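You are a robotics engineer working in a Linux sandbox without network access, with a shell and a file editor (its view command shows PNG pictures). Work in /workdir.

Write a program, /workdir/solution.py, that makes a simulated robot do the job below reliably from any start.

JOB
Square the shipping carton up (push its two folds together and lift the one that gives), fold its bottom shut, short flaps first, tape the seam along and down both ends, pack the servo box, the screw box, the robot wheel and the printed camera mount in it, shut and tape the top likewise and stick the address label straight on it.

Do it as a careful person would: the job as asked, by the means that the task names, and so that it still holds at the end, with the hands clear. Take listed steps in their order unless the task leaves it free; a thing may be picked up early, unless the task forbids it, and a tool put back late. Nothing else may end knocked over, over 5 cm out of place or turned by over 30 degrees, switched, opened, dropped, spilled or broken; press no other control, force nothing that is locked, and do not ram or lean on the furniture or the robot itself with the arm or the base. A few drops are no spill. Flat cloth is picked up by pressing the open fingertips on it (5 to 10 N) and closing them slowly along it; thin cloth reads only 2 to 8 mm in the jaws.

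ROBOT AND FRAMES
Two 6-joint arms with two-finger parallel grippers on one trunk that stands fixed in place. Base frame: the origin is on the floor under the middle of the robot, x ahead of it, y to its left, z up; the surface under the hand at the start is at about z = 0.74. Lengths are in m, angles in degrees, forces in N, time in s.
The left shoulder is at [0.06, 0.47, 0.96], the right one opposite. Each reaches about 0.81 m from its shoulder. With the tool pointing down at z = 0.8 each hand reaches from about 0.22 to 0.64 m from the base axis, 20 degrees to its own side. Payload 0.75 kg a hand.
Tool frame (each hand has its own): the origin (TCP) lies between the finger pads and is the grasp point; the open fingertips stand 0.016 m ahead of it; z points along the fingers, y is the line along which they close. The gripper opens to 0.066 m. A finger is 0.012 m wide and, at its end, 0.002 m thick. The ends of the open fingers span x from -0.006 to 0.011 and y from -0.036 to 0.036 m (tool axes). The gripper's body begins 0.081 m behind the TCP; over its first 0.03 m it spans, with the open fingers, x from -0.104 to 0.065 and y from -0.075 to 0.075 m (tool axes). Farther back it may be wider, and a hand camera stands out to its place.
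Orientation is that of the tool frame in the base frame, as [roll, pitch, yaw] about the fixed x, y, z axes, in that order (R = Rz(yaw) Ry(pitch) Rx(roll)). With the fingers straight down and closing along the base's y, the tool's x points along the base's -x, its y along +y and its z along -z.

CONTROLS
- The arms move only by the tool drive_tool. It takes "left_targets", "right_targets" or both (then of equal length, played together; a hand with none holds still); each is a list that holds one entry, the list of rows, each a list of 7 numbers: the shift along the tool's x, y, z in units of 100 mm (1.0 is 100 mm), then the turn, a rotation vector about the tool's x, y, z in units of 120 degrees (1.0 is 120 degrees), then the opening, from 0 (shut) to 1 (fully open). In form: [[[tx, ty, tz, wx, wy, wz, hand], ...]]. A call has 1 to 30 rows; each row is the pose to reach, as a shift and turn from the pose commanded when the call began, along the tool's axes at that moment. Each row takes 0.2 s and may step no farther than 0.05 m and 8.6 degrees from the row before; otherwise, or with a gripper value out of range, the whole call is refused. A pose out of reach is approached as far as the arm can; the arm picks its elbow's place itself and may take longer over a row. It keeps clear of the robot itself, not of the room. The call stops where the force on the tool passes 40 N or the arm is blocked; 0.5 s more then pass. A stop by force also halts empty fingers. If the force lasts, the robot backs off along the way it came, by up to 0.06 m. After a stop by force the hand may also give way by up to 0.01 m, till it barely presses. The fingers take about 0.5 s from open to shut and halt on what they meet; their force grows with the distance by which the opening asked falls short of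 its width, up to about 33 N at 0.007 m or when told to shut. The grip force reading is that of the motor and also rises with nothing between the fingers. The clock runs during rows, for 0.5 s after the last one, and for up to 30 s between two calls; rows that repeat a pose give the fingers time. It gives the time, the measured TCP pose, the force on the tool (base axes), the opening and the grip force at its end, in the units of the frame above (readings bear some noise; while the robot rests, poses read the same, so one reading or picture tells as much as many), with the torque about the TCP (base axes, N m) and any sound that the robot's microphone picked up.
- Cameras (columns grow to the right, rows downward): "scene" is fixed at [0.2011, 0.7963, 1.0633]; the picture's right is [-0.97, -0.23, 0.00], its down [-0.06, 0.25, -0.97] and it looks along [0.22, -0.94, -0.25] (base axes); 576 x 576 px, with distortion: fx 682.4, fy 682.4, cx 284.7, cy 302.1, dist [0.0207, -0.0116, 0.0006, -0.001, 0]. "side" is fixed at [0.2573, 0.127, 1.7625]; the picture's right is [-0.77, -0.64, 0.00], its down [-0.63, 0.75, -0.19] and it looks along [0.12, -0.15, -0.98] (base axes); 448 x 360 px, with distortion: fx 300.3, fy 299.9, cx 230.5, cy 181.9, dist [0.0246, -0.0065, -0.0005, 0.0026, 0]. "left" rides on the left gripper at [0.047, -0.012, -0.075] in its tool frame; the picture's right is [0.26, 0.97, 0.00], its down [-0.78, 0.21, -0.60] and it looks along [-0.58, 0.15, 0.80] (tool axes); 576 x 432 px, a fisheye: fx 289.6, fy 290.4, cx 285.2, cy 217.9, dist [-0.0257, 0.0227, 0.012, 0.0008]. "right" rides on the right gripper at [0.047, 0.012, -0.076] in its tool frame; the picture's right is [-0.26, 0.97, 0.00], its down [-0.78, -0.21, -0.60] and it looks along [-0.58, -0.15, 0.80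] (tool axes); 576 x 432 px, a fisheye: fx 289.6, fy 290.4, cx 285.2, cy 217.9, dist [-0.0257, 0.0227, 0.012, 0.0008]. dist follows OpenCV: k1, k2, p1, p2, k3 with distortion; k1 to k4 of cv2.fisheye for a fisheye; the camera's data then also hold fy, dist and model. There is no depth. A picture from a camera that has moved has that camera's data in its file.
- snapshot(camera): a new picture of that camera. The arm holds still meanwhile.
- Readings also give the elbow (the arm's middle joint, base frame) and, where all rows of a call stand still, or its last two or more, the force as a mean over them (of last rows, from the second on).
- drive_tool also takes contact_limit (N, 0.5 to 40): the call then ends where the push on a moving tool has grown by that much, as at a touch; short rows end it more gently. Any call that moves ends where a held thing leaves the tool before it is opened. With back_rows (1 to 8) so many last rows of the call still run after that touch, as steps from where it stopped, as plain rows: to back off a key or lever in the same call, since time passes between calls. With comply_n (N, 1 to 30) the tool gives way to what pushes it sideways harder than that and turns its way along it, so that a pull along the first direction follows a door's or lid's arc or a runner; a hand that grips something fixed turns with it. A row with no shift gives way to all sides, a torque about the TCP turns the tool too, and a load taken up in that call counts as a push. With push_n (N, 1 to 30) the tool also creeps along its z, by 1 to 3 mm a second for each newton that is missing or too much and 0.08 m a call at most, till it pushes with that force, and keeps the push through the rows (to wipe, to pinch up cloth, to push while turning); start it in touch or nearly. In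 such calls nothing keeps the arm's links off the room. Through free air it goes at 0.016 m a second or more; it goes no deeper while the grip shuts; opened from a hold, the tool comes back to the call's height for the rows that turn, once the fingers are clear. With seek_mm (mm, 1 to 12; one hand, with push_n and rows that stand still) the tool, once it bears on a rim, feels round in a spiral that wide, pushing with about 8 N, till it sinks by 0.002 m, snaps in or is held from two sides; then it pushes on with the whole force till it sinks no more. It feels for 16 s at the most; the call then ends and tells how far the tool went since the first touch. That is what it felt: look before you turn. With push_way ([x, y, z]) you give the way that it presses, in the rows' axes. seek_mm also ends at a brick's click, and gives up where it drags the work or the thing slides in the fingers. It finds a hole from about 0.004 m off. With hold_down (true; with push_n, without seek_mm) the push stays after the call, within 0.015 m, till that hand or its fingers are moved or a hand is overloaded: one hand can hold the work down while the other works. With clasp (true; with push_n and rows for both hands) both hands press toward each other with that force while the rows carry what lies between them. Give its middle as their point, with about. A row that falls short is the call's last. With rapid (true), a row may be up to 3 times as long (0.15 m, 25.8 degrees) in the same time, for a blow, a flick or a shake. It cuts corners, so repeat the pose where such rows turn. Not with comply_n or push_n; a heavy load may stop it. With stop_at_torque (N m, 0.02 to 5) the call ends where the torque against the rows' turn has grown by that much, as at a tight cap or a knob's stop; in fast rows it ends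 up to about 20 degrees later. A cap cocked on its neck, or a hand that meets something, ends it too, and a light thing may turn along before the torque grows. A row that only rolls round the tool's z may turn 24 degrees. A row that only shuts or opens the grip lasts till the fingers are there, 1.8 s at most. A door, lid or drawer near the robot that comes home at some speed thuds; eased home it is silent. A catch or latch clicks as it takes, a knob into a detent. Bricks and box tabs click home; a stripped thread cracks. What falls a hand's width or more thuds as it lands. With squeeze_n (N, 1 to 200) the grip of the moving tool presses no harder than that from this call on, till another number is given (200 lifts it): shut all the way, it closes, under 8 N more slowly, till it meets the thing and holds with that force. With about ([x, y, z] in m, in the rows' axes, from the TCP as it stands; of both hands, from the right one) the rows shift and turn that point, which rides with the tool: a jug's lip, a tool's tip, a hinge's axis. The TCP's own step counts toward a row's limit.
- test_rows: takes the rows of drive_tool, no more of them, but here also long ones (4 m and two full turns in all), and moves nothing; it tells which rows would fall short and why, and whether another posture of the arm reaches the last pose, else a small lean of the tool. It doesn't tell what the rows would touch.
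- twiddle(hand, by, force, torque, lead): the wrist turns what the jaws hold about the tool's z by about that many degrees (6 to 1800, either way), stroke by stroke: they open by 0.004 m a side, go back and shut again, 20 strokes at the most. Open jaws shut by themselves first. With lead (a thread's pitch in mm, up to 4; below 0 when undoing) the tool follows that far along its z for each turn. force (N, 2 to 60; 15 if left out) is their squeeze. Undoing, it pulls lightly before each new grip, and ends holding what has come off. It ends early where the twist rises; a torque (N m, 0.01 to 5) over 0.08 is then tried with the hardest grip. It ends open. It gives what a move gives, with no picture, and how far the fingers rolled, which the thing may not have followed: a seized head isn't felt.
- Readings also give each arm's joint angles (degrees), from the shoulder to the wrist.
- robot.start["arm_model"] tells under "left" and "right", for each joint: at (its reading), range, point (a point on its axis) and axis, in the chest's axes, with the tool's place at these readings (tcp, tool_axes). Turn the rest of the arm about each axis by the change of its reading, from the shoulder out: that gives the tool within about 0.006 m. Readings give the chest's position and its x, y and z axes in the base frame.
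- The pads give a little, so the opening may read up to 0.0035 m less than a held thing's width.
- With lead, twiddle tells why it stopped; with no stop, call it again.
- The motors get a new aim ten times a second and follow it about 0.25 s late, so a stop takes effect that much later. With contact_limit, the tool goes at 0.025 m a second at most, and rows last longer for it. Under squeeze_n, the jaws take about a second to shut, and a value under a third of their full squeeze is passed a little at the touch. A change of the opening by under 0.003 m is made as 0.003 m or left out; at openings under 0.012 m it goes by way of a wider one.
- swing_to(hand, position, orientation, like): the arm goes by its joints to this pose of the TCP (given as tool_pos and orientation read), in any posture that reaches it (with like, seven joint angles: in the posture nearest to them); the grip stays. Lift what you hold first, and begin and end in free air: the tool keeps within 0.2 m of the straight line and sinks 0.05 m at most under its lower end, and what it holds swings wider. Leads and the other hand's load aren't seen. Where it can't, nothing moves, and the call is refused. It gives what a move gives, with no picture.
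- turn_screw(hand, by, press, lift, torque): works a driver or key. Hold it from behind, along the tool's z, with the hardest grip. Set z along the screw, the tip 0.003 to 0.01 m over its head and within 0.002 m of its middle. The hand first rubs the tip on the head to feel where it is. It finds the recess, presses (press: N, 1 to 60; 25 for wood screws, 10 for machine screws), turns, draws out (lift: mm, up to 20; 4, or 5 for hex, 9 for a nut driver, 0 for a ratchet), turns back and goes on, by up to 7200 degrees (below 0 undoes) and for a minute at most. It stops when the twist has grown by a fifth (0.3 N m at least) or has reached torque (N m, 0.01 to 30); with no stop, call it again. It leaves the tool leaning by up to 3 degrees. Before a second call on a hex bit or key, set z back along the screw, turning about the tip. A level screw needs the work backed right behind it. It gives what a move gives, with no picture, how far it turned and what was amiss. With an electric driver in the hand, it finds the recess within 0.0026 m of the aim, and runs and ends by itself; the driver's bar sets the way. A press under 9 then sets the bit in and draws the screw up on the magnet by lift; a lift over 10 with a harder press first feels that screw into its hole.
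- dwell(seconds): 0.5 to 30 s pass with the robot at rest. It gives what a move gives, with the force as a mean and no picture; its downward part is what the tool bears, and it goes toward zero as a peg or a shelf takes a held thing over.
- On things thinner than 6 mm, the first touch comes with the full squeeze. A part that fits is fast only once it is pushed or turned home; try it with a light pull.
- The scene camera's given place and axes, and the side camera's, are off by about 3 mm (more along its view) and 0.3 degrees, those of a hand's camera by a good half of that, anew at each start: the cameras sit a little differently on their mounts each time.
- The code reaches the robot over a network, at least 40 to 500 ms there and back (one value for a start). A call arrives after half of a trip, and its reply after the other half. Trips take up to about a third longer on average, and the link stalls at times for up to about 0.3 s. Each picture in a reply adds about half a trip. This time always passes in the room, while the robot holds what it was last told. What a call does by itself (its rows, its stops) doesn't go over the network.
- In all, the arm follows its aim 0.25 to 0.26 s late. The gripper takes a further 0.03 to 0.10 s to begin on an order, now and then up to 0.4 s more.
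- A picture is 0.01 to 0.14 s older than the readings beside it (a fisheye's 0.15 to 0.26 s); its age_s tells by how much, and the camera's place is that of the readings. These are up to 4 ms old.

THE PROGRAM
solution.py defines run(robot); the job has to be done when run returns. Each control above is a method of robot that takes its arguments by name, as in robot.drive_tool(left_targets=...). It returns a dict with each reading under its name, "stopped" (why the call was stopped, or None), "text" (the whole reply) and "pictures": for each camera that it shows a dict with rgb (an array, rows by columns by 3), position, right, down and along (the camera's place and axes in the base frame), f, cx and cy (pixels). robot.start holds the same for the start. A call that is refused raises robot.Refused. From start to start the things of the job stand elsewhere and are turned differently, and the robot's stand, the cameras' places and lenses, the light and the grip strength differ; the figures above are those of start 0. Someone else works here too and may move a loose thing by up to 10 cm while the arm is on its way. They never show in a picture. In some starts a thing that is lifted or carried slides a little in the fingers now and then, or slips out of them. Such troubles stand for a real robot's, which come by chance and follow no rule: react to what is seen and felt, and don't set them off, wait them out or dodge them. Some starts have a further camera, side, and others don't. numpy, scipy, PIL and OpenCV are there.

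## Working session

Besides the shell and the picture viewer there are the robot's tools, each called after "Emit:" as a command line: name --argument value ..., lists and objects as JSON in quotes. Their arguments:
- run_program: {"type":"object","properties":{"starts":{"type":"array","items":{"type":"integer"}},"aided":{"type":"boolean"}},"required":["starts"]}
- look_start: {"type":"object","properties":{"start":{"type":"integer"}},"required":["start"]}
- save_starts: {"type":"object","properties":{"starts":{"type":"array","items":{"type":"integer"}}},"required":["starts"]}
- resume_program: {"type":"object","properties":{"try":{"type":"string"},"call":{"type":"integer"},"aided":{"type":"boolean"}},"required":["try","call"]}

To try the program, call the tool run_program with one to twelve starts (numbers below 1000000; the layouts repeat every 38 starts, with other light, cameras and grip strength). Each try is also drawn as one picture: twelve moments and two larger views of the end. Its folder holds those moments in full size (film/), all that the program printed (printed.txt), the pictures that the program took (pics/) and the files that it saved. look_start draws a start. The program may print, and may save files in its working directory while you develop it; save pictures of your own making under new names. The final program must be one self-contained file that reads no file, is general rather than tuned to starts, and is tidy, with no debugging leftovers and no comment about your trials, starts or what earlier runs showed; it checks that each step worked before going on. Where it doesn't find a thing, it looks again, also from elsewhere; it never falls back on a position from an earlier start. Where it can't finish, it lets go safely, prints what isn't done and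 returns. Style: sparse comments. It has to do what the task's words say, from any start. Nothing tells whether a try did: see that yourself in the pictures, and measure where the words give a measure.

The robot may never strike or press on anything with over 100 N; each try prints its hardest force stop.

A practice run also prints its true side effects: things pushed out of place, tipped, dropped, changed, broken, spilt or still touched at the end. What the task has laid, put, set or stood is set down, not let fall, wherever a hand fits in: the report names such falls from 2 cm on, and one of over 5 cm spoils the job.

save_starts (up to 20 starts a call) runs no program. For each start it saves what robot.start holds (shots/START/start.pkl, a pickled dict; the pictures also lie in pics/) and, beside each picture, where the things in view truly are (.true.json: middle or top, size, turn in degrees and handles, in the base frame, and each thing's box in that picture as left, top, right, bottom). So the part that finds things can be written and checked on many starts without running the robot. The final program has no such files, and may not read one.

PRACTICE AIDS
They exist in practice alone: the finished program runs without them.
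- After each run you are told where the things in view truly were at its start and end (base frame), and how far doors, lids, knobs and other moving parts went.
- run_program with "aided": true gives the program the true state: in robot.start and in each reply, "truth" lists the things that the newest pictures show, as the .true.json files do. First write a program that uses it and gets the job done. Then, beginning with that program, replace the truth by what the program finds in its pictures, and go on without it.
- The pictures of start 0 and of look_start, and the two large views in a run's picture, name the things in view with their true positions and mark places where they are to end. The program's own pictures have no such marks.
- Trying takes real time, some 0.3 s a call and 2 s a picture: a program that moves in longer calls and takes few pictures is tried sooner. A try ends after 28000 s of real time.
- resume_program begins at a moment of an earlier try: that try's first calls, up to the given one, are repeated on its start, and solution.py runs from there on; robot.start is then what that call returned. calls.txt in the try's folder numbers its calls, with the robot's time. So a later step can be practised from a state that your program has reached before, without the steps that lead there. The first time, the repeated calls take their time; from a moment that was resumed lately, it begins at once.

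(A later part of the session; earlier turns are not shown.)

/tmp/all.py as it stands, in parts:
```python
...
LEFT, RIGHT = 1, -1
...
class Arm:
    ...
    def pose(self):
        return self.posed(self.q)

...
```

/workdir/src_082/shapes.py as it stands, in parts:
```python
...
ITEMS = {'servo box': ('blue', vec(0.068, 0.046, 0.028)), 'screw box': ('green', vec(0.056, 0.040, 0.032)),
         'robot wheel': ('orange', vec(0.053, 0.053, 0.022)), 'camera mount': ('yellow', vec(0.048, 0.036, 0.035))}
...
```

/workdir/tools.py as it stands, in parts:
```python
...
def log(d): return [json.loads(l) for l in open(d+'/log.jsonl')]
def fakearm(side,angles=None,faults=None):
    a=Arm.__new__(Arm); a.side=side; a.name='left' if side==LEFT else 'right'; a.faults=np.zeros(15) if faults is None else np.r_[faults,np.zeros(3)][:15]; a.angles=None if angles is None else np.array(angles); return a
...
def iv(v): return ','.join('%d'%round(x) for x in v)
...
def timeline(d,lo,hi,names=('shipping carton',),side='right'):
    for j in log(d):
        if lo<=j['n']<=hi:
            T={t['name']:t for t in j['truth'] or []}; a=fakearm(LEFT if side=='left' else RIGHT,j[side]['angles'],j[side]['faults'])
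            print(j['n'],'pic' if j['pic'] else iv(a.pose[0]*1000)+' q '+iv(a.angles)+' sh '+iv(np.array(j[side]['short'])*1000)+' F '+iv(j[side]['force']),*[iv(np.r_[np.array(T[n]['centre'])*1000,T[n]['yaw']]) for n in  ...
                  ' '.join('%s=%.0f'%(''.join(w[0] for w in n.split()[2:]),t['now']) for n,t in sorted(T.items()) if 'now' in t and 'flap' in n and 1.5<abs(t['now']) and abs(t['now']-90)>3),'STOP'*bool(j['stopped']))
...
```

```bash
cd /workdir && python3 - <<'E'
from tools import *
d='runs/082_start29'
timeline(d,501,512,('servo box',),'left'); timeline(d,505,509,('servo box',),'right')
E
sed -n '/MARK survey/,/MARK square/p' runs/082_start29/say.txt | grep "pick\|shift" | cut -c1-120
```

```text
501 300,360,1052 q 25,-22,114,1,82,0 sh 0,0,-2 F 6,-3,2 407,257,754,180 btf=-31 ftf=-47 lbf=94 
502 299,360,1052 q 25,-22,114,1,82,0 sh 1,0,-2 F 6,-3,1 407,257,754,180 btf=-31 ftf=-47 
503 pic 407,257,754,180 btf=-31 ftf=-47 
504 298,360,1052 q 25,-22,115,1,82,0 sh 2,0,-2 F 4,-3,1 407,257,754,180 btf=-31 ftf=-47 lbf=94 
505 418,312,809 q 23,18,123,5,25,79 sh -3,-1,-4 F 2,-1,3 407,257,754,180 btf=-31 ftf=-47 lbf=94 
506 415,309,804 q 24,18,123,5,24,79 sh 0,3,1 F 2,-1,3 407,257,754,180 btf=-31 ftf=-47 lbf=94 
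507 414,313,804 q 23,18,123,5,25,78 sh 1,-2,1 F 7,-4,-6 407,257,754,180 btf=-31 ftf=-47 lbf=94 
508 415,313,781 q 23,22,123,6,21,77 sh 0,-2,-1 F 2,-1,4 407,257,754,180 btf=-31 ftf=-47 lbf=94 
509 401,235,826 q 35,18,116,-2,31,97 sh 0,-2,-2 F -1,0,-6 400,196,754,178 ftf=-47 
510 315,318,956 q 31,-19,133,0,48,1 sh -1,0,-4 F 1,0,4 400,196,754,178 btf=-31 ftf=-47 
511 pic 400,196,754,178 btf=-31 ftf=-47 
512 pic 400,196,754,178 btf=-31 ftf=-47 
505 298,-361,1054 q 25,-22,114,-2,84,-3 sh 2,1,-4 F 6,1,2 407,257,754,180 btf=-31 ftf=-47 lbf=94 
506 298,-361,1054 q 25,-22,114,-2,84,-3 sh 2,1,-4 F 5,1,1 407,257,754,180 btf=-31 ftf=-47 lbf=94 
507 298,-361,1054 q 25,-22,114,-2,84,-3 sh 2,1,-4 F 6,2,1 407,257,754,180 btf=-31 ftf=-47 lbf=94 
508 298,-361,1054 q 25,-22,114,-2,84,-3 sh 2,1,-4 F 5,2,1 407,257,754,180 btf=-31 ftf=-47 lbf=94 
509 298,-361,1054 q 25,-22,114,-2,84,-3 sh 2,1,-4 F 3,2,1 400,196,754,178 ftf=-47 
34 #25 pick l servo True (180, 90) 340,5,115 341,2,795
43 #29 shift l servo True (180, 90) 410,260,0 407,257,754
58 #40 pick l robot True (0, 78) 468,50,0 466,48,790
66 #46 shift l robot True (0, 78) 490,160,0 489,158,751
```

```bash
cd /workdir && python3 - <<'E'
from tools import *
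d='runs/082_start33'
for j in log(d):
    if (588<=j['n']<=600 or 543<=j['n']<=548 or 775<=j['n']<=779 or 24<=j['n']<=28) and not j['pic']:
        side='left' if j['n']<700 else 'right'
        T={t['name']:t for t in j['truth'] or []}; a=fakearm(LEFT if side=='left' else RIGHT,j[side]['angles'],j[side]['faults']); t=T.get('servo box' if j['n']<700 else 'screw box')
        print(j['n'],iv(a.pose[0]*1000),'g%.1f'%(j[side]['gap']*1000),'grip',j[side]['grip'],t and (iv(np.array(t['centre'])*1000),t['yaw'],t.get('tilt'),t.get('foot_top_z')),j['heard'])
print(ITEMS)
E
grep -n "def item" -A16 src/shapes.py; grep -n "def spot_item" -A14 src/*.py
```

```text
24 292,9,760 g45.4 grip 8.7 ('295,10,754', 65.0, 0, [0.74, 0.768]) 
25 294,7,799 g45.1 grip 8.2 ('296,8,794', 65.0, 1, [0.779, 0.808]) 
26 299,12,902 g31.1 grip 0.1 ('297,5,754', 69.0, 0, [0.74, 0.768]) 
27 298,11,902 g15.1 grip 0.1 ('297,5,754', 69.0, 0, [0.74, 0.768]) 
28 298,11,902 g31.1 grip 0.0 ('297,5,754', 69.0, 0, [0.74, 0.768]) 
543 434,183,760 g45.4 grip 8.8 ('439,182,754', -1.0, 0, [0.74, 0.768]) 
544 436,181,802 g45.4 grip 9.0 ('441,180,796', -1.0, 0, [0.782, 0.811]) 
545 438,178,929 g11.2 grip 0.0 ('434,181,754', 3.0, 0, [0.74, 0.768]) 
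546 437,178,929 g0.0 grip 3.9 ('434,181,754', 3.0, 0, [0.74, 0.768]) 
547 438,178,930 g16.0 grip 0.1 ('434,181,754', 3.0, 0, [0.74, 0.768]) 
548 438,178,999 g16.0 grip 0.1 ('434,181,754', 3.0, 0, [0.74, 0.768]) 
588 431,183,772 g66.1 grip 0.1 ('434,181,754', 3.0, 0, [0.74, 0.768]) 
589 430,184,764 g66.1 grip 0.0 ('434,181,754', 3.0, 0, [0.74, 0.768]) 
590 431,180,762 g66.1 grip 0.0 ('434,181,754', 3.0, 0, [0.74, 0.768]) 
591 432,180,762 g45.4 grip 8.0 ('435,179,754', 3.0, 0, [0.74, 0.768]) 
592 431,181,801 g45.4 grip 8.6 ('433,181,793', 4.0, 0, [0.779, 0.808]) 
593 275,52,788 g45.4 grip 8.6 ('278,50,777', 91.0, 21, [0.751, 0.802]) 
594 276,54,782 g45.4 grip 9.0 ('279,51,771', 90.0, 32, [0.741, 0.801]) 
595 277,53,767 g45.6 grip 9.1 ('280,50,769', 89.0, 31, [0.74, 0.799]) 
596 278,57,761 g61.3 grip 0.1 ('280,50,769', 89.0, 31, [0.74, 0.799]) 
597 280,56,841 g61.3 grip 0.1 ('280,50,769', 89.0, 31, [0.74, 0.799]) 
598 333,-20,1084 g66.1 grip 0.1 ('280,50,769', 89.0, 31, [0.74, 0.799]) 
775 279,60,761 g66.1 grip 0.1 ('279,59,756', -121.0, 0, [0.74, 0.772]) 
776 278,59,757 g39.5 grip 10.1 ('280,58,756', -120.0, 0, [0.74, 0.772]) 
777 279,62,800 g39.5 grip 9.3 ('281,61,800', -120.0, 0, [0.784, 0.816]) 
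778 279,63,959 g7.3 grip 0.0 ('281,60,756', -110.0, 0, [0.74, 0.772]) 
{'servo box': ('blue', array([0.068, 0.046, 0.028])), 'screw box': ('green', array([0.056, 0.04 , 0.032])), 'robot wheel': ('orange', array([0.053, 0.053, 0.022])), 'camera mount': ('yellow', array([0.048, 0.036, 0.035]))}
47:def item(name, x, y, yaw):
48-    colour, size = ITEMS[name]
49-    axes = turn(Z, yaw)
50-    if colour != 'yellow':
51-        return colour, block(vec(x, y, TABLE + size[2] / 2), axes, size)
52-    u, w = axes.T[:2] * size[:2, None]
53-    corner = vec(x, y, TABLE + 0.002) - (u + w) / 2
54-    return colour, np.array([[corner, u, w]] + [[corner + k * u + 0.2 * w, 0.6 * w, 0.03 * Z] for k in (0, 1)])
55-
56-
57-def label(x, y, yaw, z=LABEL_Z):
58-    u, w = turn(Z, yaw).T[:2] * LABEL[:, None]
59-    return 'pale', np.array([[vec(x, y, z) - (u + w) / 2, u, w]])
60-
61-
62-def held_label(x, y, yaw, z):
63-    """The label drooping from its pinched end, whose middle is at x, y, z."""
src/scene.py:18:def spot_item(shots, name, area=BENCH):
src/scene.py-19-    colour, size = ITEMS[name]
src/scene.py-20-    if colour == 'orange':
src/scene.py-21-        return spot(shots, colour, TABLE + size[2], ringed(0.034, 0.034, 0.014), area, (0, 45), 0.002)
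src/scene.py-22-    return spot(shots, colour, TABLE + 0.6 * size[2], ringed(*size[:2], 0.018), area, range(0, 180, 15))
src/scene.py-23-
src/scene.py-24-
src/scene.py-25-def calibrate(arms, shots):
src/scene.py-26-    """Finds each arm's joint and camera offsets as those with which all its pictures agree about the flat carton and two boxes."""
src/scene.py-27-    def things(x, which, count):
src/scene.py-28-        for arm, faults in zip(which, x[3 * count:].reshape(len(which), -1)):
src/scene.py-29-            for shot in shots[arm]:
src/scene.py-30-                shot.place(faults)
src/scene.py-31-        return [lying(*x[:3])] + [item(name, *x[3 + 3 * i:6 + 3 * i]) for i, name in enumerate(boxes[:count - 1])]
src/scene.py-32-
```

```bash
cd /workdir; ls; wc -l src/*.py
```

```text
__pycache__
armfit.py
b.sh
boxes.pkl
calib.py
calib2.py
calib3.py
calib4.py
chk.py
ck.py
col.py
dims.py
ed.py
exp
faults.pkl
g1.py
g2.py
lay.py
lay2.py
layouts.pkl
mk.sh
old
pics
runs
s.sh
sag.py
sag2.py
shots
sm.py
solution.py
src
src_071
src_082
start0
stiff.py
t1.py
t10.py
t11.py
t12.py
t13.py
t14.py
t15.py
t16.py
t17.py
t18.py
t19.py
t2.py
t20.py
t21.py
t22.py
t23.py
t24.py
t25.py
t26.py
t27.py
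t28.py
t29.py
t3.py
t4.py
t5.py
t6.py
t7.py
t8.py
t9.py
tab.py
tools.py
uplay.py
v
   244 src/bot.py
   106 src/cam.py
   100 src/dbg.py
   143 src/job1.py
   238 src/job2.py
   103 src/job3.py
   135 src/job4.py
   195 src/job5.py
   138 src/job6.py
   128 src/job7.py
   167 src/kin.py
    24 src/main.py
   120 src/main_dev.py
    79 src/plan.py
    36 src/room.py
   127 src/scene.py
   193 src/see.py
    85 src/shapes.py
  2361 total
```

```bash
cd /workdir; cat src/job4.py; cat src/main.py; cat exp/stand_in.py; cat exp/r1.py exp/r2.py
```

```text
    def rim(self):
        """The middle of the carton's upper end, the way along its seam and the way across."""
        x, y, yaw = self.box[:3]
        return vec(x, y, TABLE + self.depth + TALL / 2), heading(yaw), heading(yaw + 90)

    def flaps(self, *angles):
        return np.r_[self.box[:4], angles]

    def follow(self, paths, step):
        """Goes from pose to pose, correcting on the way; gives up where a hand is held up."""
        for poses in zip(*paths.values()):
            self.bot.move({arm: [pose] for arm, pose in zip(paths, poses)}, step=step, insist=1)
            if min(arm.short[2] for arm in paths) < -0.03:
                return
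            for arm in paths:
                arm.correct(0.5)

    def fold_short(self, arm):
        """One hand pushes a short flap in and the other backs the opposite wall, off the middle by as much as squares the carton."""
        def at(hand, inward, height, dip, gap, force=0.0):
            way, aside = u * hand.side, np.clip((90 - self.box[3]) * 0.002, -0.024, 0.024) * hand.side
            spot = top - (LONG / 2 - inward + abs(aside * cos(self.box[3]))) * way + height * Z - (0.01 + aside) * w
            return (*by_pad(spot, bearing(way), dip, gap), force * unit(height * way - inward * Z))

        def path(hand, spots):
            flap, (_, _, *hold) = min(self.box[6 + hand.side], 0), spots[0]
            astride = [(0.072 * sin(flap) - 0.02, height, *hold) for height in (0.1, 0.072 * cos(flap) - 0.016)]
            return max(([at(hand, inward, height, min(dip, steep), *more) for inward, height, dip, *more in astride + spots]
                        for steep in (68, 62, 56, 50)), key=lambda poses: min(hand.ease(poses), 8))

        (top, u, w), other = self.rim(), self.other(arm)
        folding = path(arm, [(-0.006, 0.056, 68, 0.044), (0.004, 0.055, 68, 0.044, 1), (0.013, 0.053, 68, 0.044, 2), (0.022, 0.049, 68, 0.044, 3),
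                             (0.032, 0.041, 66, 0.044, 3), (0.041, 0.027, 58, 0.04, 4), (0.045, 0.01, 50, 0.028, 4),
                             (0.043, -0.01, 45, 0.015, 4), (0.038, -0.024, 45, 0.015, 4), (0.03, 0.03, 48, 0.015), (-0.01, 0.1, 55, 0.015)])
        backing = path(other, [(-0.012, 0, 55, OPEN), (-0.002, -0.014, 55, OPEN)])
        self.bot.travel({arm: folding, other: backing}, self.height, 0.044)
        self.bot.settle(arm, other, within=0.003, tries=1)
        self.follow({arm: folding[:2] + folding[1:3], other: backing}, 0.015)
        self.follow({arm: folding[3:-2]}, 0.012)
        self.bot.wait(3)
        self.bot.move({arm: folding[-2:], other: backing[-2::-2]}, step=0.025, insist=1)
        self.see_flap(6 + arm.side, 66)

    def crease(self, end, gap):
        """Pinches a short flap against its wall, so that it stays level."""
        def at(opening, height=-0.024):
            tip = top + end * u * (0.108 - min(opening, 0.03) / 2) + height * Z + 0.0016 * (90 - dip) * w
            return (*by_tip(tip, pointing(self.box[2] + 90, dip)), opening)

        arm, (top, u, w) = self.right, self.rim()
        for dip in (90, 82, 74, 66):
            if arm.ease([at(OPEN, 0.1), at(OPEN)]) > 8:
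                break
        self.bot.travel({arm: [at(OPEN, 0.1), at(OPEN)]}, self.height, OPEN)
        self.bot.move({arm: [at(OPEN, 0.035)]})
        self.bot.settle(arm, within=0.003, tries=1)
        self.bot.move({arm: [(*at(OPEN), -3 * Z)]}, step=0.015)
        self.bot.move({arm: [at(opening) for opening in (0.045, 0.045, 0.03, 0.03, 0.02, 0.02, gap, gap)]}, insist=4)
        self.bot.wait(3)
        self.bot.move({arm: [(*at(0.03), FREE), at(OPEN), at(OPEN), at(OPEN, 0.03), at(OPEN, 0.1)]}, step=0.03, insist=4)

    def at_long(self, arm, skew, inward, height, force=0.0):
        """The left hand at the near flap, the right hand at the far one, with the inner finger at a place from the hinge."""
        top, u, w = self.rim()
        way, azimuth = w * arm.side, bearing(u * arm.side) + skew * arm.side
        finger = top - (0.08 - inward) * way + (height + 0.004) * Z + np.interp(inward, (0.005, 0.025), (0.026, 0.004)) * u * arm.side
        return (*by_tip(finger - 0.033 * heading(azimuth + 90), pointing(azimuth, 50 - 5 * arm.side)), OPEN, force * unit(height * way - inward * Z))

    def bend_long(self, arm, starts, arc, leave, backing):
        """One hand turns a long flap along an arc (angle, radius, torque) while the other keeps the carton from following."""
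        def path(hand, spots):
            spots = [(starts[hand], 0.11), (starts[hand], 0.05), *spots]
            return max(([self.at_long(hand, skew, *spot) for spot in spots] for skew in (0, 8, 16, 24, 32)), key=lambda poses: min(hand.ease(poses), 8))

        other = self.other(arm)
        turning = path(arm, [(r * sin(a), r * cos(a), torque / r) for a, r, torque in arc] + leave)
        backing = path(other, backing)
        self.bot.travel({arm: turning, other: backing}, self.height, OPEN)
        self.bot.move({arm: turning[1:2], other: backing[1:2]}, step=0.03)
        self.bot.settle(arm, other, within=0.003)
        self.follow({other: backing[2:]}, 0.015)
        self.follow({arm: turning[2:-len(leave)]}, 0.015)
        self.bot.wait(6)
        self.bot.move({arm: turning[-len(leave):], other: backing[:0:-1]}, step=0.02, insist=1)
        self.bot.move({other: backing[:1]})

    def fold_long(self, arm):
        """The backing hand bears low on its flap, or on the wall if that flap is folded."""
        arc = ((-25, 0.054, 0), (-10, 0.052, 0.1), (5, 0.052, 0.15), (18, 0.052, 0.22), (30, 0.05, 0.33), (42, 0.048, 0.42), (55, 0.045, 0.44),
               (68, 0.042, 0.38), (82, 0.04, 0.4), (92, 0.04, 0.5))
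        flaps = dict(zip(self.arms, self.box[4::2]))
        self.bend_long(arm, {hand: min(-0.02, -0.015 + 0.075 * sin(flap)) for hand, flap in flaps.items()},
                       [point for point in arc if point[0] > min(flaps[arm], 0) - 5], [(0.04, 0.03), (0.025, 0.06), (0, 0.11)],
                       [(-0.018, 0), (-0.015, -0.018), (-0.004, -0.018)] if flaps[self.other(arm)] > 30 else [(-0.01, 0.042), (0.003, 0.028)])
        self.see_flap(5 - arm.side, 53)

    def spread(self):
        """Bends the long flaps outwards, so that a hand fits between them."""
        for more, arm in itertools.product((0, 8, 16), self.arms[::-1]):
            flaps = dict(zip(self.arms, self.box[4::2]))
            if flaps[arm] > -22:
                arc = ((5, 0.055, 0), (-8, 0.055, -0.15), (-22, 0.054, -0.25), (-36, 0.052, -0.33), (-48, 0.05, -0.36), (-57 - more, 0.048, -0.36))
                low = flaps[self.other(arm)] - 6
                self.bend_long(arm, {hand: 0.02 + 0.075 * sin(flap) for hand, flap in flaps.items()}, arc, [(-0.02, 0.05), (-0.01, 0.11)],
                               [(0.027 * sin(low) + 0.01, 0.027 * cos(low)), (0.027 * sin(low), 0.027 * cos(low), -2)])
                self.see_flap(5 - arm.side, -32)
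        if max(self.box[4::2]) > -15:
            raise Failed('the long flaps do not stay spread')

    def see_flap(self, index, angle):
        """Looks at the carton after one of its flaps was to be turned to an angle."""
        self.see_box(np.where(np.arange(8) == index, angle, self.box), self.box)

    def fold(self):
        """Folds the upper end shut, short flaps first."""
        for gap, enough in ((0.012, 88), (0.012, 88), (0.009, 87), (0.009, 85), (0.009, 80)):
            if min(self.box[5::2]) > enough:
                break
            for arm in self.arms:
                if self.box[6 + arm.side] < 55:
                    self.fold_short(arm)
            if min(self.box[5::2]) > 55:
                self.rest(self.left)
                for end, flap in zip((1, -1), self.box[5::2]):
                    if flap <= enough:
                        self.crease(end, gap)
                self.see_box(self.flaps(self.box[4], 89, self.box[6], 89), self.box)
        else:
            raise Failed('the short flaps do not stay down')
        for arm in self.arms[::-1] * 3:
            if self.box[5 - arm.side] < 38:
                self.fold_long(arm)
        if min(self.box[4::2]) < 38:
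            raise Failed('the long flaps do not stay folded')


def run(robot):
    job = Job(robot)
    steps = [('finding the things', job.survey), ('squaring the carton up', job.square_up),
             ('standing it bottom up', lambda: job.stand(ON_FLAPS)), ('folding the bottom', job.fold), ('taping the bottom', job.seal),
             ('laying it over', job.tip_over), ('standing it upright', lambda: job.stand(ON_BOTTOM)), ('packing', job.pack),
             ('folding the top', job.fold), ('taping the top', job.seal), ('sticking the label on', job.stick_label)]
    troubles = []
    while steps and len(troubles) < 4:
        try:
            if troubles:
                job.let_go()
                job.review()
            steps[0][1]()
            steps, troubles = steps[1:], []
        except (Failed, robot.Refused) as trouble:
            troubles.append(trouble)
    try:
        job.let_go()
    except (Failed, robot.Refused) as trouble:
        print('The hands may not be clear:', trouble)
    if steps:
        print('Not done: %s (%s)' % (', '.join(name for name, _ in steps), troubles[0]))


def loud(on):
    BOT.loud = on


def todo(job, first, last):
    steps = [('survey', job.survey), ('square', job.square_up), ('stood', lambda: job.stand(ON_FLAPS)), ('folded', job.fold), ('sealed', job.seal),
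             ('tipped', job.tip_over), ('upright', lambda: job.stand(ON_BOTTOM)), ('packed', job.pack), ('folded2', job.fold), ('sealed2', job.seal), ('label', job.stick_label)]
    names = [n for n, _ in steps]
    return steps[names.index(first):names.index(last) + 1]


def resync(job, robot, run, name):
    restore(job, '/workdir/runs/%s/ck_%s.pkl' % (run, name))
    BOT.last.update({k: v for k, v in robot.start.items() if k != 'pictures'})
    for a in job.arms:
        a.read(robot.start); a.opening = a.gap; a.rest()
    for a in job.arms:
        job.bot.swing(a, a.q)


def auto(robot, last='label', tweak=None):
    import glob, os
    job = Job(robot); best = []
    for f in sorted(glob.glob('/workdir/runs/*/say.txt'))[::-1][:80]:
        for l in open(f):
            w = l.split()
            if len(w) > 3 and w[2] == 'MARK' and abs(float(w[0]) - robot.start['time_s']) < 12:
                r = _pickle.load(open(os.path.dirname(f) + '/ck_%s.pkl' % w[3], 'rb'))[3]
                best.append((norm(vec(*r['left_tool_pos']) - robot.start['left_tool_pos']) + norm(vec(*r['right_tool_pos']) - robot.start['right_tool_pos']) + abs(float(w[0]) - robot.start['time_s']) / 1000, f.split('/')[-2], w[3]))
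    _, run, name = min(best)
    say('RESUME', run, name, '%.4f' % _)
    resync(job, robot, run, name)
    if tweak: tweak(job)
    steps = todo(job, 'survey', last); names = [n for n, _ in steps]
    if name.startswith('failed_'):
        job.let_go(); job.review()
    stages(job, steps[names.index(name[7:]) if name.startswith('failed_') else names.index(name) + 1:])


def run(robot):
    job = Job(robot)
    stages(job, todo(job, 'survey', 'label'))


def run(robot):
    global TRIES
    TRIES = 1
    auto(robot, 'folded')
```

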